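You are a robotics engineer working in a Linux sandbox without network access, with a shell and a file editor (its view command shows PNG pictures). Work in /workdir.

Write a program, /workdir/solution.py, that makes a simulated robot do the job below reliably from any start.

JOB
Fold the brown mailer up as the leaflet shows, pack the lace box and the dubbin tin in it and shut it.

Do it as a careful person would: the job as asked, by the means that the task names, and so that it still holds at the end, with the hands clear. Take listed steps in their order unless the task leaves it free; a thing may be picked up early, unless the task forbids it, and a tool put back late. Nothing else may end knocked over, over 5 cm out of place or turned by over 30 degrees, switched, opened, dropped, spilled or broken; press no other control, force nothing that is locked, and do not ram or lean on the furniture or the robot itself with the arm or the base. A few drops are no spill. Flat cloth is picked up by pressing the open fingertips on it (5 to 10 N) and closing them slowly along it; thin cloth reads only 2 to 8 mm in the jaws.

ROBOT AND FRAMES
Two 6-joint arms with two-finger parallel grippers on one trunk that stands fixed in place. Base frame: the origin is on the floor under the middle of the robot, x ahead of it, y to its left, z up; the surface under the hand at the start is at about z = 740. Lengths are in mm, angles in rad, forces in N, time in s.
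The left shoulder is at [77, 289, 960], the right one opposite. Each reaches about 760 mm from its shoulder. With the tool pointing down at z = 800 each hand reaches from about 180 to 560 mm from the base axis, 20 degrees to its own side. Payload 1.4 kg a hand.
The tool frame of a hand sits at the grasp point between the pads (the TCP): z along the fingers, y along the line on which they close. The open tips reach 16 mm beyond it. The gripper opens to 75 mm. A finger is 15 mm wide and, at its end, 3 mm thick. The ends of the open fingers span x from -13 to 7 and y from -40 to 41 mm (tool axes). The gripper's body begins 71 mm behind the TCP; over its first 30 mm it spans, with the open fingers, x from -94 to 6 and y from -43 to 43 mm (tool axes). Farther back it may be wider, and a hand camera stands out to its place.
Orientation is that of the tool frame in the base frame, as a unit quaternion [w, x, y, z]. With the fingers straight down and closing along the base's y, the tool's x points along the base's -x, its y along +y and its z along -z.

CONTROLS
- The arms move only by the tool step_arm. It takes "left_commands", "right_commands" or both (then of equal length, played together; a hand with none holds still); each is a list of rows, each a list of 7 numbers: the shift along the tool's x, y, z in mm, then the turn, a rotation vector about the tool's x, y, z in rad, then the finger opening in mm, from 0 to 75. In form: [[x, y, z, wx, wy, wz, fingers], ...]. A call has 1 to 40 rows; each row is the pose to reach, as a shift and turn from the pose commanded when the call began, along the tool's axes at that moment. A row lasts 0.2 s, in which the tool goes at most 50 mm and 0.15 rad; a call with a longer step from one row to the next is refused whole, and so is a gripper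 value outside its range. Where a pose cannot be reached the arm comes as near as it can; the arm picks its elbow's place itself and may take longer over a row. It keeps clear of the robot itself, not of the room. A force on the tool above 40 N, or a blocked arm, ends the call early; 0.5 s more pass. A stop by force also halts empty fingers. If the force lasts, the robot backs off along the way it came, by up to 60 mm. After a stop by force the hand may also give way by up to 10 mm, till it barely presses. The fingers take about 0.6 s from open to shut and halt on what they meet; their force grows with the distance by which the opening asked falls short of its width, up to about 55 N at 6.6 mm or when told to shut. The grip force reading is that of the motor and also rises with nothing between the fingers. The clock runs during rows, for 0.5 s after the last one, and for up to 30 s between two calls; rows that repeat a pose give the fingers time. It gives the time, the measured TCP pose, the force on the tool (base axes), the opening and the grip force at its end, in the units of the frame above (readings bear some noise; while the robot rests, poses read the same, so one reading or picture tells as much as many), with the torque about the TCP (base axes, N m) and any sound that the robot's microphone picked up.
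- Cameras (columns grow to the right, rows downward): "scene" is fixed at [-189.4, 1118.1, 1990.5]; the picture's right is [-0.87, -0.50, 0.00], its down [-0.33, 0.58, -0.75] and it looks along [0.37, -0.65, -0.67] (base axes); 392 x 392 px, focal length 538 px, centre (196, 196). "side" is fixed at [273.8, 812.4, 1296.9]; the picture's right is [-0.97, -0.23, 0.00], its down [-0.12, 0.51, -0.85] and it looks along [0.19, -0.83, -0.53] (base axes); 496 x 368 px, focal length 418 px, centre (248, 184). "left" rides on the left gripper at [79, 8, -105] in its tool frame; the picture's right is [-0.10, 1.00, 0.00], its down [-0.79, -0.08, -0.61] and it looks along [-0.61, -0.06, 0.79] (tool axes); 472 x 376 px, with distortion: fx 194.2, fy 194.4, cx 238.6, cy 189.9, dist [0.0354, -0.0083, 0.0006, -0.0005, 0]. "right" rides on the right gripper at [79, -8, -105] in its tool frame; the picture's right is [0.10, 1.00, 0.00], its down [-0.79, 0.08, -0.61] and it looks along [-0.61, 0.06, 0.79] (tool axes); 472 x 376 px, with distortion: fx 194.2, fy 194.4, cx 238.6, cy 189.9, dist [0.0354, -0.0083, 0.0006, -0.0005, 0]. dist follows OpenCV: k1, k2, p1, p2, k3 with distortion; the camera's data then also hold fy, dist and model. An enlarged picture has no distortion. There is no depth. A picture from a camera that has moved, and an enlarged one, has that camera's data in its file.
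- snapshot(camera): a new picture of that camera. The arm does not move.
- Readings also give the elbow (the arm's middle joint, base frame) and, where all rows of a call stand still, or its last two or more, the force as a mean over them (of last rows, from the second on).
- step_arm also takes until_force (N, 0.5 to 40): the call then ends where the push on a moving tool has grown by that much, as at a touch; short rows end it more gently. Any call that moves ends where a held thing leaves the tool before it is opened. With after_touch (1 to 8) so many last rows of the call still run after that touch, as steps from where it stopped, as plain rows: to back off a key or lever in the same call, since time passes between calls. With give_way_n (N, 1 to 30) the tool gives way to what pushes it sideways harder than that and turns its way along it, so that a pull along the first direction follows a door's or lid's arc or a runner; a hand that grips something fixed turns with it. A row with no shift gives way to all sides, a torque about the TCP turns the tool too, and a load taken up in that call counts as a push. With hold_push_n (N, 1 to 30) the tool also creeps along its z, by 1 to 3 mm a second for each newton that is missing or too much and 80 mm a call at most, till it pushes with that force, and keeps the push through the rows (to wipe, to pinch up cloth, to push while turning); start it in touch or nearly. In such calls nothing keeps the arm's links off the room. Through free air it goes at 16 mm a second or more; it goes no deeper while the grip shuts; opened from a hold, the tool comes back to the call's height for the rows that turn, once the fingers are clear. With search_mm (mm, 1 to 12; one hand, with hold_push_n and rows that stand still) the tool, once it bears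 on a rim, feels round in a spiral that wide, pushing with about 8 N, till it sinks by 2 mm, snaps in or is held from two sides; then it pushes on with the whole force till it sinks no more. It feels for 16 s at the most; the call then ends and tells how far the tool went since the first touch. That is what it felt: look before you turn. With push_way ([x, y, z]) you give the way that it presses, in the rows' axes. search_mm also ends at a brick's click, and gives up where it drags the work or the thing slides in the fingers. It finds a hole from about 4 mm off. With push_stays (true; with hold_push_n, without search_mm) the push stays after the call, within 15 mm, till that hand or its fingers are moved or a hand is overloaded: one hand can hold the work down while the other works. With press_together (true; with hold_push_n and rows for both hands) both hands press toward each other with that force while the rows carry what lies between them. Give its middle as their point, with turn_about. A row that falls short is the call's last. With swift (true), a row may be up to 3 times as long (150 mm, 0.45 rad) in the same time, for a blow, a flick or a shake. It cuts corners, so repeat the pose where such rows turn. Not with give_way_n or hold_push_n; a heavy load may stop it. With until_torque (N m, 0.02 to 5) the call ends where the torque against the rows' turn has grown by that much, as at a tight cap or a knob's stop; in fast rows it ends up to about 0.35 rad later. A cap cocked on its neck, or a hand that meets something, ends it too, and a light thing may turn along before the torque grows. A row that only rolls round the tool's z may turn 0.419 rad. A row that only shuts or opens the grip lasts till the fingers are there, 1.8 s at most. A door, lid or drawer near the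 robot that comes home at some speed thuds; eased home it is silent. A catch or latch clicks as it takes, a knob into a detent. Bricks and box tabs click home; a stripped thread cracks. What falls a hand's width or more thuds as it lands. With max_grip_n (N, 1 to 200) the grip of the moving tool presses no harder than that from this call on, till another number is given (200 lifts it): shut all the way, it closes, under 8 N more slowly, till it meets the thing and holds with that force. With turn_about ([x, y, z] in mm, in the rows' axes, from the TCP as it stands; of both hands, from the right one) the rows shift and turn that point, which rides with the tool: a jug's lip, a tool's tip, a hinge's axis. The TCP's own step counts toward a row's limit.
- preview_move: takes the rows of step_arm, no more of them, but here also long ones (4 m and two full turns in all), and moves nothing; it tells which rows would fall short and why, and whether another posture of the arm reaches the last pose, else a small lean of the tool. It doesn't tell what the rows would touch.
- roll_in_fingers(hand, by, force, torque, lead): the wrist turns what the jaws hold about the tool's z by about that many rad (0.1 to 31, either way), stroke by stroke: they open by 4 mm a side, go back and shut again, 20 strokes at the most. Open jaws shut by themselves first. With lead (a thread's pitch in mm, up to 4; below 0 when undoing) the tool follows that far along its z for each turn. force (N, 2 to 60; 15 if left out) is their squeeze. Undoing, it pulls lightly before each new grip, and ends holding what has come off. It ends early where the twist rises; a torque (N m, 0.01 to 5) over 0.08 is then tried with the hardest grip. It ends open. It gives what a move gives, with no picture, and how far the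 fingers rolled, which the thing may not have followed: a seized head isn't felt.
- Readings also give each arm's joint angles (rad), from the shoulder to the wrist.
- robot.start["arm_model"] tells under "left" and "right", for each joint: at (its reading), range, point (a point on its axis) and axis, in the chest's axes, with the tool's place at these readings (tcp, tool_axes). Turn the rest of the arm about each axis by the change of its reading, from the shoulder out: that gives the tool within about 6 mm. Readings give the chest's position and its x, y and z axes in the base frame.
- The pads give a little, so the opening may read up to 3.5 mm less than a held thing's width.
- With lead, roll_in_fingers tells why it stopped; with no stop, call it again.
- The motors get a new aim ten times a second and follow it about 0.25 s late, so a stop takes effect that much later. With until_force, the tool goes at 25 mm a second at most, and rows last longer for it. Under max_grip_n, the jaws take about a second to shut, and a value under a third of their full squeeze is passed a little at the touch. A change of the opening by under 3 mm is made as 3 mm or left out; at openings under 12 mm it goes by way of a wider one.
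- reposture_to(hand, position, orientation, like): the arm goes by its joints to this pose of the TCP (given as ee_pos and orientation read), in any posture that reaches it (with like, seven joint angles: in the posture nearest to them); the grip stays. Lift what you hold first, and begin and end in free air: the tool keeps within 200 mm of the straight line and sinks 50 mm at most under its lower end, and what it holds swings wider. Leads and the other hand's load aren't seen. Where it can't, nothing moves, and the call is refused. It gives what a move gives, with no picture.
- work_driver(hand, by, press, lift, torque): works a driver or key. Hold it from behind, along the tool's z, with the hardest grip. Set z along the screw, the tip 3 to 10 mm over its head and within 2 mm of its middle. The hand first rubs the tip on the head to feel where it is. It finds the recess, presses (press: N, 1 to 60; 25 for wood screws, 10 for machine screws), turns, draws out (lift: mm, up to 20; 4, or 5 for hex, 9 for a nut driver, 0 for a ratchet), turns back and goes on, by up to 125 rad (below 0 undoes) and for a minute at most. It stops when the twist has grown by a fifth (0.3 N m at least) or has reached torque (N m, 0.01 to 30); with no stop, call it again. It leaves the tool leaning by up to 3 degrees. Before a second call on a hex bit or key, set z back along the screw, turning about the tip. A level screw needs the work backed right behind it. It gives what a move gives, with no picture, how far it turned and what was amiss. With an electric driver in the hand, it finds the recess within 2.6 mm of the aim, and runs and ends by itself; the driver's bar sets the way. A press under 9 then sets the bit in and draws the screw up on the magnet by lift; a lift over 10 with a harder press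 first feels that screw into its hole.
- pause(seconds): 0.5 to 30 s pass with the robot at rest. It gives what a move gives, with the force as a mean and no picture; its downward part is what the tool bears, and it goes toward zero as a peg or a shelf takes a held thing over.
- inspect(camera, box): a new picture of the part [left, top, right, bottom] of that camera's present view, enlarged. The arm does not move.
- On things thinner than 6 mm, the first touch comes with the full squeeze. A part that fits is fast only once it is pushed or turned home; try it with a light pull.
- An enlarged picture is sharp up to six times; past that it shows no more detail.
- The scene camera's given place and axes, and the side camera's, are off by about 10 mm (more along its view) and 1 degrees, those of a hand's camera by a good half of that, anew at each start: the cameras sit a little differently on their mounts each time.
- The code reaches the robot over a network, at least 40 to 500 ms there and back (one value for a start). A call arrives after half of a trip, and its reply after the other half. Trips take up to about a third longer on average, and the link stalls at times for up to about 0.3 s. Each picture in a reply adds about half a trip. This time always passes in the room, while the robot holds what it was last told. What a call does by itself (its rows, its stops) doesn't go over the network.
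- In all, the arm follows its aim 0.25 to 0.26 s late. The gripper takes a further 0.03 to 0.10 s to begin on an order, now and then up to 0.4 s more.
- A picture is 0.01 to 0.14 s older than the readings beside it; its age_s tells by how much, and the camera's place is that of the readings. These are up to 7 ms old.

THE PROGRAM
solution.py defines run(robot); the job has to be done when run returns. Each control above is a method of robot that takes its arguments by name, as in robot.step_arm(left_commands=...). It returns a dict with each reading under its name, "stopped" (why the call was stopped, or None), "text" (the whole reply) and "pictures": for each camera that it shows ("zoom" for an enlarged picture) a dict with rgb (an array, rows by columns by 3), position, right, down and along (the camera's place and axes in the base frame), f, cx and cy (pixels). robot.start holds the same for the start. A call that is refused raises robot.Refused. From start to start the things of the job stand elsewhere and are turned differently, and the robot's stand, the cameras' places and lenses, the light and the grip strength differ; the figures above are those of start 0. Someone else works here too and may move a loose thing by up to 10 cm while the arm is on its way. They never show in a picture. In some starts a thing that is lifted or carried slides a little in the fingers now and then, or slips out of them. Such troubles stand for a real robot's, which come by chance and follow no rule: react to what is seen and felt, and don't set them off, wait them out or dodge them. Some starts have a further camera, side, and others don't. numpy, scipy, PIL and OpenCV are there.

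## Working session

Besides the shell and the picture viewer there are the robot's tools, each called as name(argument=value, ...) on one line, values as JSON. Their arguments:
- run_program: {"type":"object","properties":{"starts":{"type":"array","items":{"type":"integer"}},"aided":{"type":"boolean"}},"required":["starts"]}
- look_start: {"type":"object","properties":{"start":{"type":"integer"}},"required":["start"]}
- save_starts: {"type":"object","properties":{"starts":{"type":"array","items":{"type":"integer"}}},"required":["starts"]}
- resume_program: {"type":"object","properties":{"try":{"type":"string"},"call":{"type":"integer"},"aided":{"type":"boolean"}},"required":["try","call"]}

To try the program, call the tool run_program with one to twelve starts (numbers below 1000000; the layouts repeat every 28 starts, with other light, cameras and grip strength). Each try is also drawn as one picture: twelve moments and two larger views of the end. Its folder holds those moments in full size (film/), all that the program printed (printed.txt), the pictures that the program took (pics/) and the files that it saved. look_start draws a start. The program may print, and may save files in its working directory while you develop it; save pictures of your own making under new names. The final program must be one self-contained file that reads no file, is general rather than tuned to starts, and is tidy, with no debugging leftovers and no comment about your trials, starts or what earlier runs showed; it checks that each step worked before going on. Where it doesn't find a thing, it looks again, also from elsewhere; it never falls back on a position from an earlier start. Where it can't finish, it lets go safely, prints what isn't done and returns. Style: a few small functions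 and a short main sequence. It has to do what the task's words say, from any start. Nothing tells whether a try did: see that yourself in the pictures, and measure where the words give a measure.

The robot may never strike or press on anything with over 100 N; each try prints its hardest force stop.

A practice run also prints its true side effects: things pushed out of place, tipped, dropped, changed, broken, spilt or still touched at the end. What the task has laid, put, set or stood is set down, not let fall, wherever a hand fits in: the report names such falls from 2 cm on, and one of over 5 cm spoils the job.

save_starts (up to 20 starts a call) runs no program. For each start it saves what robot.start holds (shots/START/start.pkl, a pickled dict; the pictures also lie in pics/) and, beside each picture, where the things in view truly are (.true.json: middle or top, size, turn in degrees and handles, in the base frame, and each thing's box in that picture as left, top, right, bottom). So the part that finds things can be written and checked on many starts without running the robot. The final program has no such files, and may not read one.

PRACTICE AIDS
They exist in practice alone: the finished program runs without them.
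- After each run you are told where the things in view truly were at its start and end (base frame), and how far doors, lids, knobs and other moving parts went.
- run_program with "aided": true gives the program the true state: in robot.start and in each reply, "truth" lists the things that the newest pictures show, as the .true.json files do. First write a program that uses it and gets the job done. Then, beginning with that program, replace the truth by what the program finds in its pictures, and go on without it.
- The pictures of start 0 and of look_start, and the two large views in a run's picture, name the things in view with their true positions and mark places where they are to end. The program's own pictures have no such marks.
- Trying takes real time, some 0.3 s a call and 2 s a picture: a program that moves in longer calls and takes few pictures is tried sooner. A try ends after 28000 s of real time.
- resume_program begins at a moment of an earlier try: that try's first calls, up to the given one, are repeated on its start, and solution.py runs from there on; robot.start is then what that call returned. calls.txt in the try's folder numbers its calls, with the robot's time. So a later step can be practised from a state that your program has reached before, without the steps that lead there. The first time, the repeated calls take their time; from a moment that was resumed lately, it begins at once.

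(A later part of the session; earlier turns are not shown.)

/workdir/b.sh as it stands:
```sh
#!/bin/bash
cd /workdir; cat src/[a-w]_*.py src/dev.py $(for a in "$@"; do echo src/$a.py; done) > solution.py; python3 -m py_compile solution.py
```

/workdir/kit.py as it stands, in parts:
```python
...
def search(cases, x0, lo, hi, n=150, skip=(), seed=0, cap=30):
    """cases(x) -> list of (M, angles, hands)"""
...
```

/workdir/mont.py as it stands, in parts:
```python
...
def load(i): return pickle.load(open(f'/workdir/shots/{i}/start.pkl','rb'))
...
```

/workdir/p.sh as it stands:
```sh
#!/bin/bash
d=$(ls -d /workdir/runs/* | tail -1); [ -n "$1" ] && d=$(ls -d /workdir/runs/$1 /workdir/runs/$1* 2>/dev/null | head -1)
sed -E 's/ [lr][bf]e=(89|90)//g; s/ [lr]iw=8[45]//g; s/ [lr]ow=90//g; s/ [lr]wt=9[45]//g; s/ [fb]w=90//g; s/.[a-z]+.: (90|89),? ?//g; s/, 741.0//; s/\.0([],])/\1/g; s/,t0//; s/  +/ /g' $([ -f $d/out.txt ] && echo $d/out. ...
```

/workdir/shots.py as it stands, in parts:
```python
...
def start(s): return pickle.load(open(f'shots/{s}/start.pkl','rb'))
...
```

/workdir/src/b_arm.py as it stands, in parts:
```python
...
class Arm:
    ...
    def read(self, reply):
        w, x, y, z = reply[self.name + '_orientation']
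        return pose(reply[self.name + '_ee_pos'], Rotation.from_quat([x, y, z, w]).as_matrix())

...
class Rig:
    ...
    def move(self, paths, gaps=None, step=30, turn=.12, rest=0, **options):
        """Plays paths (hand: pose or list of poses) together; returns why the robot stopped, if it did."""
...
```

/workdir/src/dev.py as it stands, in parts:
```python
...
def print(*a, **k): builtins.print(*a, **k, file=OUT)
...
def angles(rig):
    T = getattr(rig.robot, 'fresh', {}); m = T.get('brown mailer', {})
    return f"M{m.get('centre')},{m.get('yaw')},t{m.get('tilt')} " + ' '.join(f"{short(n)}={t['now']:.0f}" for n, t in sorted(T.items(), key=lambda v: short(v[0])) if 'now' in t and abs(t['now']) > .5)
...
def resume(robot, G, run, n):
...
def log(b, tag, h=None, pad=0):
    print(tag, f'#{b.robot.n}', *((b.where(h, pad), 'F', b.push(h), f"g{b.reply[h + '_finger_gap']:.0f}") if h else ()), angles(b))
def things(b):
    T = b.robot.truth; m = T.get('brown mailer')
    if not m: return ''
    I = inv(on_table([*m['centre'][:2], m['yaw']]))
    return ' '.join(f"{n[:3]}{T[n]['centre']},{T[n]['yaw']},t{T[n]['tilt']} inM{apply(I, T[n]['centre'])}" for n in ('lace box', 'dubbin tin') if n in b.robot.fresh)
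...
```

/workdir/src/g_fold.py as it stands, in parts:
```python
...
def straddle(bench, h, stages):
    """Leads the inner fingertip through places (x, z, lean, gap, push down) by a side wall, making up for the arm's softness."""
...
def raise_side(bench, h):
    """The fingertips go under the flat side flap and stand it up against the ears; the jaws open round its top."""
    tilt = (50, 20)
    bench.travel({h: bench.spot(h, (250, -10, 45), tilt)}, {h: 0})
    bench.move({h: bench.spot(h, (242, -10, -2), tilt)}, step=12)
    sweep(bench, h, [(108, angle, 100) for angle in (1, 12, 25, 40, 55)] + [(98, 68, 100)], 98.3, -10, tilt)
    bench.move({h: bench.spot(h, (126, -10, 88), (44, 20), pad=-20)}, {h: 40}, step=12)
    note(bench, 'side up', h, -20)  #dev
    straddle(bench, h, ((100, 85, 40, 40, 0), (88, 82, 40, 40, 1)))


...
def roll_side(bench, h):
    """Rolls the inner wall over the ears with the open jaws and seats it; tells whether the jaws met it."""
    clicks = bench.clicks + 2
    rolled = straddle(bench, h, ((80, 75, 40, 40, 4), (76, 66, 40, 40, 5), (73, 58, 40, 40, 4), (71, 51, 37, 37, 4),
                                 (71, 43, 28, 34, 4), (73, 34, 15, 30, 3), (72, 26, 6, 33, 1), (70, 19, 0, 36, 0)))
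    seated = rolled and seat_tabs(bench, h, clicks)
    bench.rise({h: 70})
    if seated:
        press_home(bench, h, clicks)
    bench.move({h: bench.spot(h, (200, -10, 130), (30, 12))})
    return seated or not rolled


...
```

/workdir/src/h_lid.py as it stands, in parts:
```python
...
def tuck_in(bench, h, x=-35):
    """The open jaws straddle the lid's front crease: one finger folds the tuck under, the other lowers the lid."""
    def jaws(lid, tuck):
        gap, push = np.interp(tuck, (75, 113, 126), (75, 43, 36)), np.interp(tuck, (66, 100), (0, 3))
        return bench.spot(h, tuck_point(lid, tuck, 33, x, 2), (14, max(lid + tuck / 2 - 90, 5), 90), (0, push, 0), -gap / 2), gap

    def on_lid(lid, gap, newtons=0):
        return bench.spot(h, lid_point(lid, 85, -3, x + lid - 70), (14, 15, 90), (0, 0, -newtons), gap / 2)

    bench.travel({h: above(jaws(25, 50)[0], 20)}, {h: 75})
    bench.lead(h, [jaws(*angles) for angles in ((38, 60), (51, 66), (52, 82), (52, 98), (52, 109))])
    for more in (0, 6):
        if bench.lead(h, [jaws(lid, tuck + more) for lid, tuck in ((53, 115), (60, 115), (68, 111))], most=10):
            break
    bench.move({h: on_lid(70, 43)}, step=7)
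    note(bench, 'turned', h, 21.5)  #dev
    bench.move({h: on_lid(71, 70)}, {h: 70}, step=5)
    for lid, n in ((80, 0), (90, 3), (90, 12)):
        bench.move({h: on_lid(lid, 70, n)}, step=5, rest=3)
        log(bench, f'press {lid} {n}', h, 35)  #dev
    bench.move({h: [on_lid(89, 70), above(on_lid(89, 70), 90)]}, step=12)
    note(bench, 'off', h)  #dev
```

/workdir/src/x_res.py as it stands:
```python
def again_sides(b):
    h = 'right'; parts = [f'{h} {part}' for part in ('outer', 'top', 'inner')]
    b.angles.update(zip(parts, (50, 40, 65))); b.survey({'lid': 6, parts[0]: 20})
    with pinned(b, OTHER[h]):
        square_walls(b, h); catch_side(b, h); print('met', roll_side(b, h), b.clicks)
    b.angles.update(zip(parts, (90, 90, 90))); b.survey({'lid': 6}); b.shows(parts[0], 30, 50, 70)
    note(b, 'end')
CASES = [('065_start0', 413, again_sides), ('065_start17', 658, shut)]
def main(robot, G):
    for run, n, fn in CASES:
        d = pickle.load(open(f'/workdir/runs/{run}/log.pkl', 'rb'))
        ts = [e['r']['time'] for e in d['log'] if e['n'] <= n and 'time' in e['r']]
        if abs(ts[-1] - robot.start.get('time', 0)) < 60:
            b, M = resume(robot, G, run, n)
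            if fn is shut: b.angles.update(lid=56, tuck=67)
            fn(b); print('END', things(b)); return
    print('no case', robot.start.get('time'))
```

```bash
cd /workdir; cat > sides.py <<'P'
import re,sys,glob
for d in sorted(glob.glob('runs/065_*')+glob.glob('runs/071_*')+[x for a in sys.argv[1:] for x in glob.glob('runs/'+a+'_*')]):
    if sys.argv[1:] and not any(a in d for a in sys.argv[1:]): continue
    try: L=open(d+'/out.txt').read().split('\n')
    except: continue
    on=False; cur=''; n=0
    for l in L:
        if l.startswith('== '): on='lock_sides' in l
        if not on: continue
        s=l.strip()
        g=lambda k:(re.search(r'\b'+k+r'=(-?\d+)',l) or [0,'.'])[1]
        if s.startswith('arc'):
            v=[float(x) for x in re.findall(r'-?\d+\.?\d*',s)]
            import math
            cur+=f' a{v[0]:.0f}:{math.degrees(math.atan2(v[3]+4,v[1]-165)):.0f}/{math.hypot(v[3]+4,v[1]-165):.0f}'
        elif s.startswith('seen') and '{}' not in s:
            k='r' if "'ri'" in s else 'l'
            cur+=' seen'+re.search(r"i': (-?\d+)",s)[1]+f"(t{g(k+'iw')})"
        elif s.startswith('side up'): cur+=f" up[{g(k+'iw')},{g(k+'wt')},{g(k+'ow')}]"
        elif s.startswith('jaw 70 19'): cur+=f" roll[{g(k+'iw')},{g(k+'wt')}]"
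        elif s.startswith('pinched') and ' g8' in s or s.startswith('pinched') and ' g9' in s: cur+=f" p{g(k+'wt')}"
        elif s.startswith('side ') and 'clicks' in s:
            n+=1
            if n<3: print(d[5:].replace('start',''),k,cur,s[5:7])
            cur=''
P
python3 sides.py
```

```text
065_0 r  a18:17/59 a36:35/61 a54:51/63 seen9(t12) up[21,7,66] roll[91,68] p69 0 
065_0 r  up[65,39,47] roll[95,66] 0 
065_15 r  a18:16/64 a36:34/65 a54:68/49 seen17(t17) up[27,9,64] roll[53,99] p76 2 
065_15 l  a18:17/65 a36:32/65 a54:49/66 seen13(t13) up[23,7,65] roll[57,99] p71 2 
065_16 r  a18:17/62 a36:34/64 a54:50/65 seen11(t14) up[23,7,66] roll[58,99] p77 2 
065_16 l  a18:18/65 a36:34/66 a54:50/66 seen11(t13) up[22,7,64] roll[57,99] p71 2 
065_17 r  a18:13/60 a36:29/61 a54:48/62 seen9(t12) up[20,6,71] roll[54,98] p75 2 
065_17 l  a18:17/64 a36:34/65 a54:51/66 seen10(t14) up[24,7,66] roll[56,99] p69 2 
065_21 r  a18:17/64 a36:33/65 a54:50/65 seen9(t12) up[23,7,65] roll[58,99] p70 2 
065_21 l  a18:18/64 a36:36/58 a54:64/52 seen29(t22) up[39,14,56] roll[58,98] p69 2 
065_22 r  a18:19/59 a36:36/60 a54:75/48 seen2(t6) a18:33/47 seen8(t8) a18:19/58 a36:56/42 seen11(t11) up[19,9,65] roll[60,99] p70 2 
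065_22 l  a18:18/62 a36:35/62 a54:69/50 seen23(t21) up[37,9,59] roll[57,98] p70 2 
065_24 r  a18:18/61 a36:41/53 a54:73/49 seen20(t15) up[25,12,63] roll[56,99] p74 2 
065_24 l  a18:19/64 a36:35/65 a54:49/66 seen11(t13) up[23,7,65] roll[58,98] p70 2 
065_26 r  a18:17/62 a36:33/63 a54:47/65 seen9(t11) up[19,7,67] roll[57,99] p74 2 
065_26 l  a18:18/64 a36:32/65 a54:49/65 seen12(t12) up[22,7,64] roll[59,98] p70 2 
065_27 r  a18:18/64 a36:34/65 a54:48/65 seen10(t11) up[20,6,66] roll[61,96] p70 2 
065_27 l  a18:19/60 a36:35/62 a54:65/53 seen17(t16) up[26,8,64] roll[56,99] p70 2 
065_3 r  a18:17/63 a36:32/64 a54:49/65 seen11(t12) up[23,7,65] roll[58,98] p76 2 
065_3 l  a18:17/65 a36:40/53 a54:68/48 seen19(t11) up[19,17,62] roll[57,99] p72 2 
065_8 r  a18:17/63 a36:34/63 a54:65/52 seen28(t22) up[40,14,55] roll[59,98] p72 2 
065_8 l  a18:17/64 a36:33/65 a54:48/65 seen9(t11) up[21,7,66] roll[58,98] p70 2 
065_9 r  a18:17/64 a36:33/65 a54:48/66 seen10(t12) up[22,7,66] roll[56,98] p75 2 
065_9 l  a18:16/65 a36:31/66 a54:47/66 seen10(t12) up[21,7,66] roll[56,98] p70 2 
071_10 r  a18:16/64 a36:32/65 a54:71/48 seen19(t16) up[26,11,63] roll[57,99] p72 2 
071_10 l  a18:17/65 a36:32/65 a54:50/65 seen14(t14) up[24,7,64] roll[58,98] p69 2 
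071_11 r  a18:17/64 a36:33/65 a54:48/66 seen11(t13) up[23,7,65] roll[56,98] p69 2 
071_11 l  a18:17/64 a36:48/47 seen16(t10) up[17,11,65] roll[59,98] p70 2 
071_12 r  a18:17/63 a36:32/64 a54:62/51 seen19(t20) up[34,8,61] roll[57,98] p70 2 
071_12 l  a18:18/62 a36:35/63 a54:49/64 seen11(t12) up[22,7,66] roll[56,99] p70 2 
071_13 r  a18:16/63 a36:31/65 a54:49/65 seen11(t14) up[24,7,65] roll[57,99] p70 2 
071_13 l  a18:18/64 a36:34/65 a54:67/50 seen19(t17) up[29,9,63] roll[57,98] p70 2 
071_14 r  a18:16/63 a36:32/63 a54:65/51 seen26(t24) up[42,10,57] roll[140,12] p56 0 
071_14 r  roll[109,43] p57 0 
071_18 r  a18:16/64 a36:32/64 a54:48/64 seen9(t12) a18:34/46 seen14(t14) up[22,7,66] roll[59,98] p73 2 
071_18 l  a18:17/64 a36:46/50 seen14(t10) up[17,11,67] roll[56,99] p73 2 
071_19 r  a18:19/62 a36:35/63 a54:51/64 seen12(t14) up[24,7,65] roll[56,98] p71 2 
071_19 l  a18:18/64 a36:33/65 a54:49/66 seen10(t12) a18:31/51 seen14(t14) up[22,7,65] roll[55,98] p69 2 
071_20 r  a18:17/63 a36:32/63 a54:66/49 seen16(t15) up[25,9,63] roll[58,98] p70 2 
071_20 l  a18:17/65 a36:32/65 a54:48/66 seen10(t11) a18:34/48 seen15(t13) up[20,7,66] roll[58,99] p70 2 
071_23 r  a18:18/64 a36:33/65 a54:49/65 seen10(t12) a18:32/47 seen16(t14) up[22,7,66] roll[57,98] p73 2 
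071_23 l  a18:16/64 a36:32/64 a54:69/48 seen22(t12) up[20,11,64] roll[58,99] p70 2 
071_4 r  a18:17/64 a36:50/44 seen14(t8) up[13,14,66] roll[56,99] p69 2 
071_4 l  a18:17/63 a36:33/64 a54:50/65 seen10(t13) a18:33/47 seen15(t15) up[24,7,64] roll[56,98] p76 2 
071_6 r  a18:17/64 a36:38/55 a54:72/48 seen20(t12) up[20,18,62] roll[55,98] p70 2 
071_6 l  a18:17/65 a36:33/66 a54:48/66 seen12(t12) up[22,7,66] roll[60,98] p70 2 
071_7 r  a18:15/63 a36:32/65 a54:46/65 seen7(t10) a18:31/48 seen12(t12) up[19,7,67] roll[55,99] p69 2 
071_7 l  a18:15/65 a36:30/65 a54:62/52 seen27(t23) up[40,10,58] roll[55,98] p70 2 
```

```bash
cd /workdir; ./p.sh 071_start10 | sed -n '/== shut/,$p' | sed -E 's/ [lr][bf]e=[0-9]+//g; s/ [lr](wt|iw)=[0-9]+//g; s/ [bf]w=[0-9]+//g' | cut -c1-150 | head -60
```

```text
== shut 549 1078 cpu 31
nudged #551 [101. -1.6 47.2] F [-1.4 0.1 0.3] g0 M[365, -13],-91 l=-30 llw=92 rlw=93
lid -20 #567 [ 49.4 98.5 145.3] F [-0.4 -3.2 0.2] g0 M[365, -14],-91 l=-18 llw=92 rlw=93 tf=58
lid 0 #568 [ 49.4 66.8 152.1] F [ 0.1 -2.2 0.4] g0 M[365, -14],-91 llw=92 rlw=93 tf=58
lid 15 #569 [ 51.4 45.1 151.2] F [ 0.3 -2.2 0.3] g0 M[365, -14],-91 l=14 llw=92 rlw=93 tf=58
lid 30 #570 [ 49.7 21.9 143.3] F [-1.2 -3.7 -0. ] g0 M[365, -14],-91 l=29 llw=92 rlw=93 tf=58
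lid 45 #571 [ 50.3 3.5 129.3] F [-1.2 -3.2 0.6] g0 M[365, -14],-91 l=43 llw=92 rlw=93 tf=58
lid 60 #572 [ 48.9 -12.9 113.7] F [-0.5 -2.6 -0.2] g0 M[365, -14],-91 l=57 llw=92 rlw=93 tf=58
let go #573 [129.1 22. 156.4] F [ 0.1 1.1 -1.5] g0 M[365, -14],-91 l=25 llw=92 rlw=93 tf=58
lead lag[0. 0. 0.] #575 [-36.2 -7.1 151.5] F [ 0.6 -1.5 -1.5] g75 M[365, -14],-91 l=35 llw=92 rlw=93 tf=69
lead lag[0. 0. 0.] #576 [-37. -23.5 123.1] F [ 2. -0.7 -0.9] g75 M[365, -14],-91 l=48 llw=92 rlw=93 tf=72
lead lag[8.7 2.7 0.6] #579 [-33.9 -20.1 114. ] F [-2. 4. -1.9] g69 M[365, -14],-91 l=47 llw=92 rlw=93 tf=87
lead lag[12. 6. 2.9] #582 [-35.2 -12.6 112.9] F [-0.9 1.1 -2.4] g56 M[365, -14],-91 l=46 llw=92 rlw=93 tf=105
lead lag[4.3 2.9 3.4] #585 [-37.6 -9.7 111.9] F [ 0.1 0.7 -1.2] g46 M[365, -14],-91 l=43 llw=92 rlw=93 tf=119
lead lag[0. 0. 0.] #586 [-38. -11.2 110.2] F [-0. -1. -1.4] g42 M[365, -14],-91 l=44 llw=92 rlw=93 tf=124
lead lag[-5.5 -6.4 -3.3] #589 [-38.6 -17.1 101.4] F [ 2.4 -0.9 -1.4] g42 M[365, -14],-91 l=52 llw=92 rlw=93 tf=123
lead lag[ -7.7 -10.8 -7.7] #592 [-36.7 -24.3 88.1] F [ 2.8 -0.9 -0.7] g43 M[365, -14],-91 l=62 llw=92 rlw=93 tf=117
turned #593 [-33.9 -11.8 97.7] F [-1.3 0. -3. ] g46 M[365, -14],-91 l=63 llw=92 rlw=93 tf=105
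press 80 0 #595 [-33.5 -14.4 84.7] F [ 1.2 -2.7 -0.9] g70 M[365, -14],-91 l=75 llw=92 rlw=93 tf=69
press 90 3 #596 [-27.2 -19.1 70.4] F [ 1.6 0.7 -5.6] g70 M[365, -14],-91 l=85 llw=92 rlw=93 tf=59
press 90 12 #597 [-25.9 -20.3 67.4] F [ 0.2 1.6 -12.9] g70 M[365, -14],-91 l=87 llw=92 rlw=93 tf=48
off #598 [-19. -58.8 144.1] F [-0.2 0.7 -0.3] g70 M[365, -14],-91 l=52 llw=92 rlw=93 tf=56
 survey [376.3 -4.3] -88.6 [('lid', 55), ('tuck', 58)] 0.03 #602 M[365, -14],-91 llw=92 rlw=93
nudged #604 [101. -1.8 47.7] F [-0.4 -1.1 -1. ] g0 M[364, -18],-91 l=51 llw=92 rlw=93 tf=56
raised #618 [140.3 2.9 174.9] F [ 0.2 -0.8 0.3] g0 M[364, -18],-91 l=20 llw=92 rlw=93 tf=54
lid -20 #621 [ 50. 94.8 144.9] F [-0.6 -1.5 -0.6] g0 M[364, -18],-90 l=20 llw=92 rlw=93 tf=54
lid 0 #622 [ 50.2 64.4 152.9] F [-1.1 -2.2 0.5] g0 M[364, -18],-90 l=20 llw=92 rlw=93 tf=54
lid 15 #623 [ 50. 40.2 150. ] F [-0.6 -1.4 1.3] g0 M[364, -18],-90 l=20 llw=92 rlw=93 tf=54
lid 30 #624 [ 49.4 18.8 143.2] F [-0.1 -1.9 0.2] g0 M[364, -18],-90 l=33 llw=92 rlw=93 tf=54
lid 45 #625 [ 48.8 0.3 129.4] F [-1.6 -2.2 -0. ] g0 M[364, -18],-90 l=46 llw=92 rlw=93 tf=54
lid 60 #626 [ 48.4 -15. 112.3] F [-0.9 -2.2 -1.2] g0 M[364, -18],-90 l=58 llw=92 rlw=93 tf=54
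let go #627 [130.2 21.5 156.9] F [0.7 1.2 0.1] g0 M[364, -18],-90 l=31 llw=92 rlw=93 tf=54
lead lag[0. 0. 0.] #629 [-35.8 -5.7 150.5] F [ 0.4 -1.8 -1.3] g75 M[364, -18],-90 l=37 llw=92 rlw=93 tf=66
lead lag[0. 0. 0.] #630 [-36.6 -21.4 122.4] F [ 1.3 -1.6 -0.3] g75 M[364, -18],-90 l=50 llw=92 rlw=93 tf=69
lead lag[6.7 2.8 1.3] #633 [-34.4 -19.4 113.3] F [-2.3 1.9 -0.8] g69 M[364, -18],-90 l=51 llw=92 rlw=93 tf=84
lead lag[6.7 2.8 1.3] #634 [-36.5 -14.5 110.7] F [ 1.4 0.2 -0.6] g56 M[364, -18],-90 l=50 llw=92 rlw=93 tf=104
lead lag[9.9 4.3 5.4] #637 [-34.8 -13.6 111.9] F [-1.5 3.5 -1.3] g46 M[364, -18],-90 l=49 llw=92 rlw=93 tf=113
lead lag[6.6 1.8 2.6] #640 [-34.5 -15.1 108.3] F [-1.6 3.3 -1.6] g42 M[364, -18],-90 l=51 llw=92 rlw=93 tf=117
lead lag[6.6 1.8 2.6] #641 [-35.5 -19.4 97.3] F [ 0.3 2.5 -1.6] g42 M[364, -18],-90 l=59 llw=92 rlw=93 tf=118
lead lag[6.6 1.8 2.6] #642 [-35.8 -22.2 88.4] F [-0.1 2.7 -2.4] g45 M[364, -18],-90 l=62 llw=92 rlw=93 tf=116
turned #643 [-34.3 -11.3 98.3] F [-2.1 -0.9 -2.3] g44 M[364, -18],-90 l=63 llw=92 rlw=93 tf=105
press 80 0 #645 [-34.8 -15.6 84.2] F [ 1.5 -1.8 -2.3] g70 M[364, -18],-90 l=76 llw=92 rlw=93 tf=69
press 90 3 #646 [-28.2 -19.9 69.5] F [ 2. 1.3 -5.5] g70 M[364, -18],-90 l=86 llw=92 rlw=93 tf=56
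press 90 12 #647 [-27.2 -20.6 67.6] F [ 1.8 3.4 -13.7] g70 M[364, -18],-90 l=87 llw=92 rlw=93 tf=48
off #648 [-19.3 -59.8 145.3] F [-0.4 1.1 0.8] g70 M[364, -18],-90 l=51 llw=92 rlw=93 tf=56
 survey [375.7 -9.7] -88.5 [('lid', 54), ('tuck', 61)] 0.03 #652 M[364, -18],-90 llw=92 rlw=93
nudged #654 [101. -1.5 47.7] F [-1.1 -0.2 -0.2] g0 M[364, -22],-90 l=50 llw=92 rlw=93 tf=56
raised #668 [139.9 -0. 174.3] F [1. 1. 0.1] g0 M[364, -23],-90 l=20 llw=92 rlw=93 tf=54
lid -20 #671 [ 48.9 95.6 145.6] F [-0.5 -1.8 0.3] g0 M[364, -23],-90 l=20 llw=92 rlw=93 tf=54
lid 0 #672 [ 49. 64.9 153.6] F [-0.5 -1.8 0.4] g0 M[364, -23],-90 l=20 llw=92 rlw=93 tf=54
lid 15 #673 [ 50. 41.2 150.7] F [-0. -1.8 1. ] g0 M[364, -23],-90 l=20 llw=92 rlw=93 tf=54
lid 30 #674 [ 50. 18.6 142.9] F [0.1 0.5 1. ] g0 M[364, -23],-90 l=33 llw=92 rlw=93 tf=54
lid 45 #675 [ 48.8 0.7 130.9] F [-0.2 -2.2 0.3] g0 M[364, -23],-90 l=46 llw=92 rlw=93 tf=54
lid 60 #676 [ 48.2 -15.1 112.8] F [-0.3 -1.1 -0.2] g0 M[364, -23],-90 l=58 llw=92 rlw=93 tf=54
let go #677 [130.3 22.4 157.2] F [-0.1 0.5 -0.2] g0 M[364, -23],-90 l=30 llw=92 rlw=93 tf=54
lead lag[0. 0. 0.] #679 [-35.3 -5. 152.5] F [ 0.2 -2.3 -0.6] g75 M[364, -23],-90 l=37 llw=92 rlw=93 tf=66
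lead lag[0. 0. 0.] #680 [-37. -21.9 122.8] F [ 1.9 -1.2 -1.1] g75 M[364, -23],-90 l=50 llw=92 rlw=93 tf=69
lead lag[5.6 2.5 0.4] #683 [-34.9 -18.3 114.1] F [-1.7 2.2 -0.4] g69 M[364, -23],-90 l=50 llw=92 rlw=93 tf=85
lead lag[5.6 2.5 0.4] #684 [-36.2 -14.3 110.1] F [ 0.1 0.4 -1.9] g56 M[364, -23],-90 l=50 llw=92 rlw=93 tf=104
lead lag[9.8 4.1 4.2] #687 [-33.7 -13.2 110.7] F [-2.9 3.4 -1.1] g46 M[364, -23],-90 l=49 llw=92 rlw=93 tf=114
```

```bash
cd /workdir; cat > tucks.py <<'P'
import re,sys,glob
for d in sorted(x for a in sys.argv[1:] for x in glob.glob('runs/'+a+'_*')):
    try: L=open(d+'/out.txt').read().split('\n')
    except: continue
    on=False; cur=''; n=0
    for l in L:
        if l.startswith('== '): on='shut' in l
        if not on: continue
        s=l.strip()
        g=lambda k:(re.search(r'\b'+k+r'=(-?\d+)',l) or [0,'.'])[1]
        if s.startswith('lead'): cur+=f" {g('l')}/{g('tf')}"
        elif s.startswith('turned'): cur+=f" T{g('l')}/{g('tf')} "+re.sub(r'\s+',' ',re.search(r'\[[^]]*\]',s)[0])+re.search(r' g\d+',s)[0]
        elif s.startswith('press 80'): cur+=f" P{g('l')}/{g('tf')}"
        elif s.startswith('press 90 12'): cur+=f" z{re.search(r'([0-9.]+) *[]]',s)[1]}"
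        elif s.startswith('survey') and cur:
            print(d[5:].replace('start',''),cur,g('l'), re.search(r"lid', (\d+)",s)[1]); cur=''
P
python3 tucks.py 071; python3 tucks.py 065 | head -12
```

```text
071_10  35/69 48/72 47/87 46/105 43/119 44/124 52/123 62/117 T63/105 [-33.9 -11.8 97.7] g46 P75/69 z67.4 . 55
071_10  37/66 50/69 51/84 50/104 49/113 51/117 59/118 62/116 T63/105 [-34.3 -11.3 98.3] g44 P76/69 z67.6 . 54
071_10  37/66 50/69 50/85 50/104 49/114 50/116 57/118 62/118 T63/105 [-35.2 -11.9 98.5] g44 P76/69 z68. . 54
071_10  37/67 50/71 49/87 46/106 47/115 50/117 57/117 61/118 T63/105 [-33.5 -11. 98. ] g45 P75/69 z66.8 . 54
071_11  34/68 48/73 48/85 50/103 48/116 49/121 56/120 62/116 T64/105 [-33. -11.4 97.2] g45 P76/100 z61.4 91 88
071_12  35/68 48/72 47/88 45/109 45/118 46/124 53/123 61/120 T62/106 [-33.9 -9.7 99.7] g44 P74/72 z67.9 . 55
071_12  36/68 49/71 48/86 48/102 50/111 50/114 58/114 65/113 T64/105 [-32.9 -10.7 97.9] g43 P76/72 z68.4 . 55
071_12  37/66 50/70 49/84 50/101 50/110 51/112 58/113 65/113 T65/105 [-33.1 -11.4 96.9] g44 P75/101 z62.6 . 89
071_13  34/68 46/73 46/87 48/104 47/113 50/117 56/116 62/113 T63/104 [-32.6 -11.7 98.5] g45 P75/67 z67.7 . 55
071_13  37/63 50/65 49/85 47/104 49/112 51/118 57/115 65/111 T64/104 [-33.6 -12. 98. ] g45 P74/101 z61.1 . 101
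071_18  35/70 47/72 46/87 46/104 47/117 48/123 53/122 61/116 T62/105 [-32.5 -8.9 99.6] g45 P76/70 z68.5 . 55
071_18  36/67 49/69 48/86 49/101 48/110 51/112 59/113 65/113 T64/105 [-34.6 -12.9 97.5] g43 P76/101 z61. . 88
071_19  35/67 48/72 47/86 46/105 46/115 50/119 56/118 61/116 T64/104 [-34.6 -10.8 96.4] g45 P77/100 z61.1 . 88
071_20  33/71 45/74 45/89 48/102 48/113 49/119 55/119 62/115 T62/105 [-33.1 -8.3 100.2] g45 P77/67 z68. . 56
071_20  35/64 48/70 48/86 49/100 50/111 52/111 58/113 64/114 T65/105 [-34.7 -11.8 97.4] g43 P77/100 z62.1 . 90
071_23  33/70 46/73 45/90 47/102 49/115 48/120 56/120 61/118 T62/105 [-33.7 -11. 98.9] g44 P75/68 z67.7 . 55
071_23  37/64 49/68 49/85 48/103 49/111 51/115 58/115 63/112 T63/104 [-33.2 -13.3 98.4] g44 P76/68 z67.8 . 54
071_23  36/64 49/69 50/84 48/103 50/113 51/116 58/115 63/113 T63/104 [-33.8 -11.4 99. ] g44 P75/68 z67.6 . 55
071_23  36/64 50/68 48/86 49/102 50/109 50/113 58/113 64/113 T63/104 [-33.5 -11.4 99.3] g43 P75/101 z60.6 . 112
071_4  34/69 48/72 46/87 45/106 43/118 45/124 53/123 60/118 T61/107 [-34.3 -7.6 100.5] g44 P75/71 z67.9 . 55
071_4  35/68 48/71 46/89 47/105 48/114 48/117 56/117 62/115 T63/105 [-35. -12.2 98. ] g44 P75/101 z61.3 . 89
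071_6  34/69 48/72 47/87 46/105 45/115 48/120 54/120 60/119 T63/105 [-33.9 -11.7 99. ] g43 P74/70 z68.8 . 55
071_6  36/67 49/69 48/88 47/104 48/112 51/117 58/116 62/112 T65/104 [-32.8 -13.1 98.3] g45 P77/69 z68.9 . 54
071_6  37/64 50/69 49/86 47/104 49/112 51/114 58/118 64/116 T64/105 [-33.3 -11.8 97.4] g45 P77/69 z68.5 . 54
071_6  34/67 47/72 48/87 48/103 48/112 51/114 59/116 63/118 T64/105 [-34.4 -11.9 98.2] g43 P76/101 z61. . 117
071_7  34/65 47/72 48/85 48/101 50/110 51/114 58/115 64/114 T66/104 [-31.1 -10.8 93.7] g45 P77/100 z62.3 . 89
065_17  35/67 49/71 51/79 53/90 57/102 T63/98 [-32.3 -8. 104.5] g43 P78/59 z68.5 . 56
065_17  53/52 57/52 60/61 62/72 63/88 69/90 76/85 T74/64 [-31.8 -21.6 90.7] g43 P81/59 z68.6 . 57
065_21  34/67 48/70 49/80 50/93 55/104 64/107 71/108 T67/103 [-34. -16.2 95.7] g43 P76/100 z61.3 . 88
065_22  34/69 48/72 49/81 52/90 56/102 64/107 72/108 T68/103 [-36.2 -16.9 97.2] g43 P75/101 z61.7 . 89
065_24  34/67 48/73 50/82 53/94 56/105 62/107 70/107 T67/103 [-34.2 -15.3 95.4] g43 P76/100 z60.6 . 88
065_26  35/68 49/72 50/79 52/90 54/103 63/107 69/108 T67/103 [-33.3 -13.8 96. ] g43 P75/101 z61.4 . 88
065_27  36/68 50/70 51/77 53/88 58/102 62/102 69/107 T66/103 [-32.8 -12.8 96.2] g43 P74/101 z61. . 88
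065_3  34/70 48/73 49/80 52/89 55/102 63/108 68/110 T66/104 [-33.3 -12.7 95.7] g43 P75/101 z61.8 . 89
065_8  34/69 47/73 48/82 53/90 57/100 63/105 69/109 T66/103 [-36. -14.8 96.9] g43 P75/101 z61.2 . 89
065_9  33/68 46/75 48/82 52/91 56/107 62/107 70/108 T67/103 [-35.8 -14.9 96.2] g44 P75/101 z61.7 . 88
```

```bash
cd /workdir; python3 - <<'P'
s=open('src/g_fold.py').read()
s=s.replace("straddle(bench, h, ((100, 85, 40, 40, 0), (88, 82, 40, 40, 1)))","straddle(bench, h, ((104, 83, 40, 40, 0), (92, 79, 40, 40, 1)))")
s=s.replace("((80, 75, 40, 40, 4), (76, 66, 40, 40, 5), (73, 58, 40, 40, 4)","((84, 74, 40, 40, 5), (78, 66, 40, 40, 5), (74, 58, 40, 40, 4)")
open('src/g_fold.py','w').write(s)
s=open('src/h_lid.py').read()
s=s.replace("bench.move({h: on_lid(70, 43)}, step=7)","bench.move({h: on_lid(79, 43)}, step=7)")
s=s.replace("bench.move({h: on_lid(71, 70)}, {h: 70}, step=5)","bench.move({h: on_lid(81, 70)}, {h: 70}, step=5)")
s=s.replace("for lid, n in ((80, 0), (90, 3), (90, 12)):","for lid, n in ((85, 0), (90, 3), (90, 12)):")
s=s.replace("x + lid - 70), (14, 15, 90)","x + max(lid - 78, 0) * 1.6), (14, 15, 90)")
open('src/h_lid.py','w').write(s)
open('src/x_res.py','w').write('''def side14(b):
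    h = 'right'
    b.angles.update({'right inner': 26, 'back': 88, 'front': 89, 'lid': -30})
    raise_side(b, h); print('met', roll_side(b, h), b.clicks)
CASES = [('071_start14', 324, side14), ('071_start10', 549, shut)]
def main(robot, G):
    for run, n, fn in CASES:
        d = pickle.load(open(f'/workdir/runs/{run}/log.pkl', 'rb'))
        ts = [e['r']['time'] for e in d['log'] if e['n'] <= n and 'time' in e['r']]
        if abs(ts[-1] - robot.start.get('time', 0)) < 60:
            b, M = resume(robot, G, run, n)
            fn(b); print('END', things(b)); return
    print('no case', robot.start.get('time'))
''')
P
grep -n "on_lid" src/h_lid.py; sed -n '/^def resume/,$p' src/dev.py; sed -i 's/press 80/press 8/' tucks.py; ./b.sh x_res
```

```text
100:    def on_lid(lid, gap, newtons=0):
108:    bench.move({h: on_lid(79, 43)}, step=7)
110:    bench.move({h: on_lid(81, 70)}, {h: 70}, step=5)
112:        bench.move({h: on_lid(lid, 70, n)}, step=5, rest=3)
114:    bench.move({h: [on_lid(89, 70), above(on_lid(89, 70), 90)]}, step=12)
def resume(robot, G, run, n):
    import glob
    d = pickle.load(open(glob.glob(f'/workdir/runs/{run}*')[0] + '/log.pkl', 'rb')); e = [e for e in d['log'] if 'cmd' in e and e['n'] <= n][-1]
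    rig = G['rig'] = Bench.__new__(Bench); rig.robot = robot; rig.reply = e['r']; rig.arms = {}; robot.n = n; LOG.extend(v for v in d['log'] if v['n'] <= n)
    for h in SIDE:
        a = rig.arms[h] = Arm.__new__(Arm); vars(a).update(d['arms'][h]); a.command = e['cmd'][h]; a.gap = e.get('gap', {h: a.gap})[h]; a.adrift = False
    rig.gains = d.get('gains') or {k: np.ones(3) for k in ('left', 'right', 'scene', 'side')}; rig.near, rig.far = d.get('room', (250, 740)); rig.series = [[]]
    FIXED.update(d.get('fixed') or pickle.load(open('/workdir/shots/0/start.pkl', 'rb'))['pictures']); M = G['M'] = rig.M = d['M'] if e.get('M') is None else e['M']
    rig.angles = dict(e.get('angles', {})); rig.clicks = 0
    return rig, M
_look = Rig.look
def look(self, cam):
    c = _look(self, cam); LOG[-1].update(pic={k: (np.clip(v, 0, 255).astype(np.uint8) if k == 'rgb' else v) for k, v in c.items() if k != 'shades'}, eye=self.eye(c), M=self.M, angles=dict(self.angles)); return c
Rig.look = look
def rep(rig, tag, h, pad=0, look=True):
    if look: rig.look(h)
    print(tag, f'#{rig.robot.n}', rig.where(h, pad), 'F', rig.push(h), angles(rig) if look else '')
def seen(rig, hands, doubt=None, near=600):
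    t = time.process_time(); s = rig.measure(hands, doubt, near)
    print(f'  seen #{rig.robot.n}', rig.M[:2, 3], f'{heading(rig.M):.1f} s={s:.1f}', {short(k): round(v) for k, v in rig.angles.items()}, f'{time.process_time()-t:.1f}s', '| true', angles(rig))
L, R = 'left', 'right'
def park(b, hands=SIDE, x=150): b.travel({h: b.spot(h, (x, -30, 130), (15,)) for h in hands})
PEEK = [0]
def note(b, tag, h=None, pad=0):
    if PEEK[0]:
        zoom(b, 'side' if 'side' in FIXED else 'scene', apply(b.M, (0, 10, 60)), PEEK[0])
    print(tag, f'#{b.robot.n}', *((b.where(h, pad), 'F', b.push(h), f"g{b.reply[h + '_finger_gap']:.0f}") if h else ()), angles(b) if hasattr(b.robot, 'fresh') else '')

def log(b, tag, h=None, pad=0):
    print(tag, f'#{b.robot.n}', *((b.where(h, pad), 'F', b.push(h), f"g{b.reply[h + '_finger_gap']:.0f}") if h else ()), angles(b))
def things(b):
    T = b.robot.truth; m = T.get('brown mailer')
    if not m: return ''
    I = inv(on_table([*m['centre'][:2], m['yaw']]))
    return ' '.join(f"{n[:3]}{T[n]['centre']},{T[n]['yaw']},t{T[n]['tilt']} inM{apply(I, T[n]['centre'])}" for n in ('lace box', 'dubbin tin') if n in b.robot.fresh)
_measure = Bench.measure
def measure(self, hands, doubt=None, near=600):
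    v = _measure(self, hands, doubt, near)
    print(f'  seen #{self.robot.n}', self.M[:2, 3], f'{heading(self.M):.1f}', {short(k): round(self.angles[k]) for k in doubt or {}}, '| true', angles(self)); return v
Bench.measure = measure
def seen(rig, *a): return rig.measure(*a)
```

```bash
cd /workdir; sed -i 's/x + max(lid - 78, 0) \* 1.6)/x + lid - 70)/' src/h_lid.py; grep -n "x + lid" src/h_lid.py; ./b.sh x_res
```

```text
101:        return bench.spot(h, lid_point(lid, 85, -3, x + lid - 70), (14, 15, 90), (0, 0, -newtons), gap / 2)
```

resume_program(try="071_start14", call=324, aided=true)

```text
start 14: the program ran to its end; ended at 684 s after 48 calls; force stops 0; side effects: mailer is still touched; picture: runs/072_start14/film.png
truly, at the start (base frame, mm): brown mailer middle [357.0, 102.0, 741.0], turned -74.0 degrees; lace box middle [367.0, -225.0, 748.0], turned -137.0 degrees; brown mailer inside top [360.0, 104.0, 743.0], turned -74.0 degrees; dubbin tin middle [390.0, 407.0, 749.0], turned -96.0 degrees; brown mailer right front ear middle [305.0, -39.0, 741.0], turned to -0.0 degrees (shut 90.0, open 0.0); brown mailer left outer wall middle [320.0, 227.0, 741.0], turned to -0.0 degrees (shut 90.0, open 0.0); brown mailer left back ear middle [408.0, 244.0, 741.0], turned to 0.0 degrees (shut 90.0, open 0.0); brown mailer left wall top middle [311.0, 261.0, 741.0], turned to 0.0 degrees (shut 90.0, open 0.0); brown mailer left inner wall middle [301.0, 294.0, 741.0], turned to 0.0 degrees (shut 90.0, open 0.0); brown mailer front wall middle [270.0, 77.0, 741.0], turned to 0.0 degrees (shut 90.0, open 0.0); brown mailer right outer wall middle [393.0, -22.0, 741.0], turned to -0.0 degrees (shut 90.0, open 0.0); brown mailer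 left front ear middle [237.0, 194.0, 741.0], turned to -0.0 degrees (shut 90.0, open 0.0); brown mailer right wall top middle [402.0, -56.0, 741.0], turned to 0.0 degrees (shut 90.0, open 0.0); brown mailer back wall middle [444.0, 128.0, 741.0], turned to -0.0 degrees (shut 90.0, open 0.0); brown mailer left lid wing middle [499.0, 259.0, 741.0], turned to 0.0 degrees (shut 90.0, open 0.0); brown mailer right inner wall middle [412.0, -89.0, 741.0], turned to 0.0 degrees (shut 90.0, open 0.0)
truly, at the end (base frame, mm): brown mailer middle [379.0, -19.0, 741.0], turned -90.0 degrees; lace box middle [360.0, -460.0, 748.0], turned 179.0 degrees; brown mailer inside top [383.0, -19.0, 743.0], turned -90.0 degrees; dubbin tin middle [390.0, 446.0, 749.0], turned -126.0 degrees; brown mailer front wall middle [320.0, -19.0, 773.0], turned to 89.3 degrees (shut 90.0, open 0.0); brown mailer left front ear middle [347.0, 77.0, 772.0], turned to 87.5 degrees (shut 90.0, open 0.0); brown mailer back wall middle [439.0, -20.0, 773.0], turned to 88.2 degrees (shut 90.0, open 0.0); brown mailer left back ear middle [414.0, 77.0, 772.0], turned to 85.7 degrees (shut 90.0, open 0.0); brown mailer left outer wall middle [380.0, 111.0, 742.0], turned to 0.1 degrees (shut 90.0, open 0.0); brown mailer right wall top middle [379.0, -158.0, 794.0], turned to 29.4 degrees (shut 90.0, open 0.0); brown mailer right front ear middle [346.0, -115.0, 772.0], turned to 87.8 degrees (shut 90.0, open 0.0); brown mailer right inner wall middle [379.0, -128.0, 806.0], turned to 83.1 degrees (shut 90.0, open 0.0); brown mailer right back ear middle [413.0, -116.0, 772.0], turned to 85.4 degrees (shut 90.0, open 0.0); brown mailer left wall top middle [381.0, 146.0, 742.0], turned to 0.0 degrees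 (shut 90.0, open 0.0); brown mailer lid middle [470.0, -20.0, 853.0], turned to -29.9 degrees (shut 90.0, open 0.0); brown mailer right outer wall middle [379.0, -137.0, 766.0], turned to 51.2 degrees (shut 90.0, open 0.0)
truly, parts that move: brown mailer right front ear turns from 90 (shut) to 0 (open) degrees: -0 at the start, -72.3 to 152.9 on the way, 87.8 at the end; brown mailer left outer wall turns from 90 (shut) to 0 (open) degrees: -0 at the start, -0 to 0.1 on the way, 0.1 at the end; brown mailer left back ear turns from 90 (shut) to 0 (open) degrees: 0 at the start, -70.4 to 149.6 on the way, 85.7 at the end; brown mailer left wall top turns from 90 (shut) to 0 (open) degrees: 0 at the start, 0 to 0 on the way, 0 at the end; brown mailer left inner wall turns from 90 (shut) to 0 (open) degrees: 0 at the start, 0 to 0 on the way, -0 at the end; brown mailer front wall turns from 90 (shut) to 0 (open) degrees: 0 at the start, 0 to 159.2 on the way, 89.3 at the end; brown mailer right outer wall turns from 90 (shut) to 0 (open) degrees: -0 at the start, -0 to 90.5 on the way, 51.2 at the end; brown mailer left front ear turns from 90 (shut) to 0 (open) degrees: -0 at the start, -72.3 to 152.4 on the way, 87.5 at the end
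press 37 #370 [74.1 -3.  58.6] F [  3.7  -2.5 -24.7] g0 M[379.0, -19.0, 741.0],-90.0,t0 bw=88 fw=89 l=-30 lbe=86 lfe=88 rbe=95 rfe=94 riw=94 rlw=1 row
met True 0
END lac[360.0, -460.0, 748.0],179.0,t0 inM[441. -19.   5.] dub[390.0, 446.0, 749.0],-126.0,t0 inM[-465.   11.    6.]
```

resume_program(try="071_start10", call=549, aided=true)

```text
start 10: the program ran to its end; ended at 1157 s after 48 calls; force stops 0; side effects: none; picture: runs/073_start10/film.png
truly, at the start (base frame, mm): brown mailer middle [352.0, -7.0, 741.0], turned -10.0 degrees; lace box middle [373.0, -262.0, 748.0], turned 90.0 degrees; brown mailer inside top [353.0, -3.0, 743.0], turned -10.0 degrees; dubbin tin middle [449.0, 437.0, 749.0], turned -158.0 degrees; brown mailer front wall middle [337.0, -96.0, 741.0], turned to 0.0 degrees (shut 90.0, open 0.0); brown mailer left front ear middle [218.0, -74.0, 741.0], turned to -0.0 degrees (shut 90.0, open 0.0); brown mailer left outer wall middle [224.0, 15.0, 741.0], turned to -0.0 degrees (shut 90.0, open 0.0); brown mailer right front ear middle [457.0, -115.0, 741.0], turned to -0.0 degrees (shut 90.0, open 0.0); brown mailer left wall top middle [190.0, 21.0, 741.0], turned to -0.0 degrees (shut 90.0, open 0.0); brown mailer left lid wing middle [273.0, 189.0, 741.0], turned to 0.0 degrees (shut 90.0, open 0.0); brown mailer right outer wall middle [481.0, -28.0, 741.0], turned to -0.0 degrees (shut 90.0, open 0.0); brown mailer back wall middle [367.0, 83.0, 741.0], turned to -0.0 degrees (shut 90.0, open 0.0); brown mailer left back ear middle [248.0, 101.0, 741.0], turned to 0.0 degrees (shut 90.0, open 0.0); brown mailer left inner wall middle [156.0, 26.0, 741.0], turned to -0.0 degrees (shut 90.0, open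 0.0); brown mailer lid middle [382.0, 170.0, 741.0], turned to -0.0 degrees (shut 90.0, open 0.0); brown mailer right wall top middle [515.0, -34.0, 741.0], turned to 0.0 degrees (shut 90.0, open 0.0)
truly, at the end (base frame, mm): brown mailer middle [365.0, -14.0, 741.0], turned -91.0 degrees; lace box middle [372.0, -38.0, 751.0], turned 89.0 degrees; brown mailer inside top [369.0, -14.0, 743.0], turned -91.0 degrees; dubbin tin middle [368.0, 36.0, 752.0], turned 83.0 degrees; brown mailer right wall top middle [363.0, -109.0, 804.0], turned to 93.6 degrees (shut 90.0, open 0.0); brown mailer left wall top middle [366.0, 81.0, 804.0], turned to 93.2 degrees (shut 90.0, open 0.0); brown mailer right outer wall middle [363.0, -112.0, 773.0], turned to 89.6 degrees (shut 90.0, open 0.0); brown mailer right front ear middle [330.0, -108.0, 772.0], turned to 89.5 degrees (shut 90.0, open 0.0); brown mailer left outer wall middle [366.0, 85.0, 773.0], turned to 89.6 degrees (shut 90.0, open 0.0); brown mailer left front ear middle [333.0, 82.0, 772.0], turned to 89.5 degrees (shut 90.0, open 0.0); brown mailer right inner wall middle [363.0, -105.0, 773.0], turned to 85.7 degrees (shut 90.0, open 0.0); brown mailer right lid wing middle [364.0, -100.0, 779.0], turned to 92.7 degrees (shut 90.0, open 0.0); brown mailer left lid wing middle [366.0, 72.0, 779.0], turned to 91.8 degrees (shut 90.0, open 0.0); brown mailer left inner wall middle [366.0, 78.0, 773.0], turned to 86.1 degrees (shut 90.0, open 0.0); brown mailer right back ear middle [395.0, -109.0, 771.0], turned to 89.5 degrees (shut 90.0, open 0.0); brown mailer left back ear middle [398.0, 81.0, 771.0], turned to 89.5 degrees (shut 90.0, open 0.0)
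truly, parts that move: brown mailer front wall turns from 90 (shut) to 0 (open) degrees: 0 at the start, 0 to 158.6 on the way, 89.2 at the end; brown mailer left front ear turns from 90 (shut) to 0 (open) degrees: -0 at the start, -70.4 to 151.8 on the way, 89.5 at the end; brown mailer left outer wall turns from 90 (shut) to 0 (open) degrees: -0 at the start, -0 to 90.4 on the way, 89.6 at the end; brown mailer right front ear turns from 90 (shut) to 0 (open) degrees: -0 at the start, -70.4 to 151.1 on the way, 89.5 at the end; brown mailer left wall top turns from 90 (shut) to 0 (open) degrees: -0 at the start, -0.6 to 98.5 on the way, 93.2 at the end; brown mailer left lid wing turns from 90 (shut) to 0 (open) degrees: 0 at the start, -6.2 to 160.9 on the way, 91.8 at the end; brown mailer right outer wall turns from 90 (shut) to 0 (open) degrees: -0 at the start, -0 to 90.4 on the way, 89.6 at the end; brown mailer back wall turns from 90 (shut) to 0 (open) degrees: -0 at the start, -0 to 157.8 on the way, 91.2 at the end
off #593 [-17.7 -58.3 144.4] F [-0.  -0.6  0.7] g70 M[365.0, -14.0, 741.0],-91.0,t0 bw=91 fw=89 l=91 lbe=90 lfe=90 liw=86 llw=92 low=90 lwt=94 rlw=93 
  survey [376.2  -5.4] -88.8 [('lid', 89), ('tuck', 86)] 0.04 #597 M[365.0, -14.0, 741.0],-91.0,t0 lbe=90 lfe=90 liw=86 llw=92 low=90 lwt=93 rbe=90 rf
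END lac[372.0, -38.0, 751.0],89.0,t0 inM[23.9  7.4  8. ] dub[368.0, 36.0, 752.0],83.0,t0 inM[-50.    2.1   9. ]
```

```bash
cd /workdir; ./p.sh 072 | sed -E 's/M\[[^]]*\],-?[0-9]+//; s/ [lr]lw=[0-9-]+//g; s/ [lr][bf]e=[0-9]+//g' | cut -c1-130 | head -14; ./p.sh 073 | tail -8| sed -E 's/M\[[^]]*\],-?[0-9]+//; s/ [lr][bf]e=[0-9]+//g' | cut -c1-150
```

```text
side up #328 [126.4 -10.2 87.3] F [-1.1 0. 0.6] g40  bw=88 fw=89 riw=42 row=57 rwt=10
jaw 104 83 lag[ 1. 1.1 -1.2] #330 [103.2 -11.6 83.6] F [-0.9 2.6 -1.1] g40  bw=88 fw=89 riw=40 row=75 rwt=9
jaw 92 79 lag[ 5.1 -1.6 -6.6] #333 [91. -8.5 80.8] F [-0.8 0.2 -3.9] g40  bw=88 fw=89 riw=47 row=83 rwt=11
jaw 84 74 lag[ 3.5 -2. -3.8] #336 [83.2 -7.7 75.6] F [-0.1 -1.4 -5.2] g40  bw=88 fw=89 riw=60 row=86 rwt=14
jaw 78 66 lag[ 3.5 -2. -3.8] #337 [79.2 -9.6 64.7] F [ 0.4 -1.3 -4.4] g40  bw=88 fw=89 riw=91 row=86 rwt=15
jaw 74 58 lag[ 3.5 -2. -3.8] #338 [ 75.8 -10.3 57.2] F [ 0. 0.7 -4.3] g40  bw=88 fw=89 riw=109 rwt=14
jaw 71 51 lag[-0.1 3.8 2.3] #341 [ 71.9 -13. 48. ] F [ 0. 0.2 -0.6] g37  bw=88 fw=89 riw=120 row=85 rwt=11
jaw 71 43 lag[-0.1 3.8 2.3] #342 [ 70.8 -11.8 42.5] F [ 0.5 0.4 -0.3] g32  bw=88 fw=89 riw=129 row=88 rwt=10
jaw 73 34 lag[1. 4.6 1. ] #344 [ 72.8 -11.1 33.6] F [ 0.4 1.6 -1.7] g30  bw=88 fw=89 riw=136 rwt=10
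jaw 72 26 lag[ 3.8 1.4 -1.4] #347 [69.9 -7.1 26. ] F [ 1.3 -0.8 -0.9] g33  bw=88 fw=89 riw=140 rwt=10
jaw 70 19 lag[10.2 -6.7 -2.6] #350 [66.9 -5.8 19.8] F [ 2. -2.2 -0.7] g36  bw=88 fw=89 riw=140 rwt=13
pinched #351 [95.8 -8.7 19.7] F [-0.3 -0.9 0.5] g8  bw=88 fw=89 riw=123 rwt=56
grip 200 22 #352 [95.9 -9.3 19.4] F [ 0.3 1.8 -24.1] g8  bw=88 fw=89 riw=122 rwt=58
grip 26 24 #353 [ 95.6 -10.4 19.1] F [ 0.7 -0.1 -24.1] g9  bw=88 fw=89 riw=120 rwt=59
lead lag[ 1.8 -0.5 1. ] #587 [-34.4 -23.6 90.3] F [-0.3 2.2 -2.2] g45  bw=91 l=59 liw=86 llw=92 rlw=93 tf=119
turned #588 [-31.4 -13.6 88.1] F [-1. -0.7 -2.6] g45  bw=91 l=71 liw=86 llw=92 rlw=93 tf=103
press 85 0 #590 [-29.4 -12.6 79.9] F [ 2.2 -2.1 -1.7] g70  bw=91 l=78 liw=86 llw=92 rlw=93 tf=100
press 90 3 #591 [-21.2 -18.9 68.3] F [ 1.1 -1. -1.9] g70  bw=91 fw=89 l=86 liw=86 llw=92 rlw=93 tf=94
press 90 12 #592 [-18.7 -23.9 61.7] F [ 1.7 -1.4 -6.9] g70  fw=89 l=91 liw=86 llw=92 rlw=93 tf=88
off #593 [-17.7 -58.3 144.4] F [-0. -0.6 0.7] g70  bw=91 fw=89 l=91 liw=86 llw=92 rlw=93 tf=88
 survey [376.2 -5.4] -88.8 [('lid', 89), ('tuck', 86)] 0.04 #597  liw=86 llw=92 lwt=93 riw=86 rlw=93
END lac[372, -38, 751],89 inM[23.9 7.4 8. ] dub[368, 36, 752],83,t0 inM[-50. 2.1 9. ]
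```

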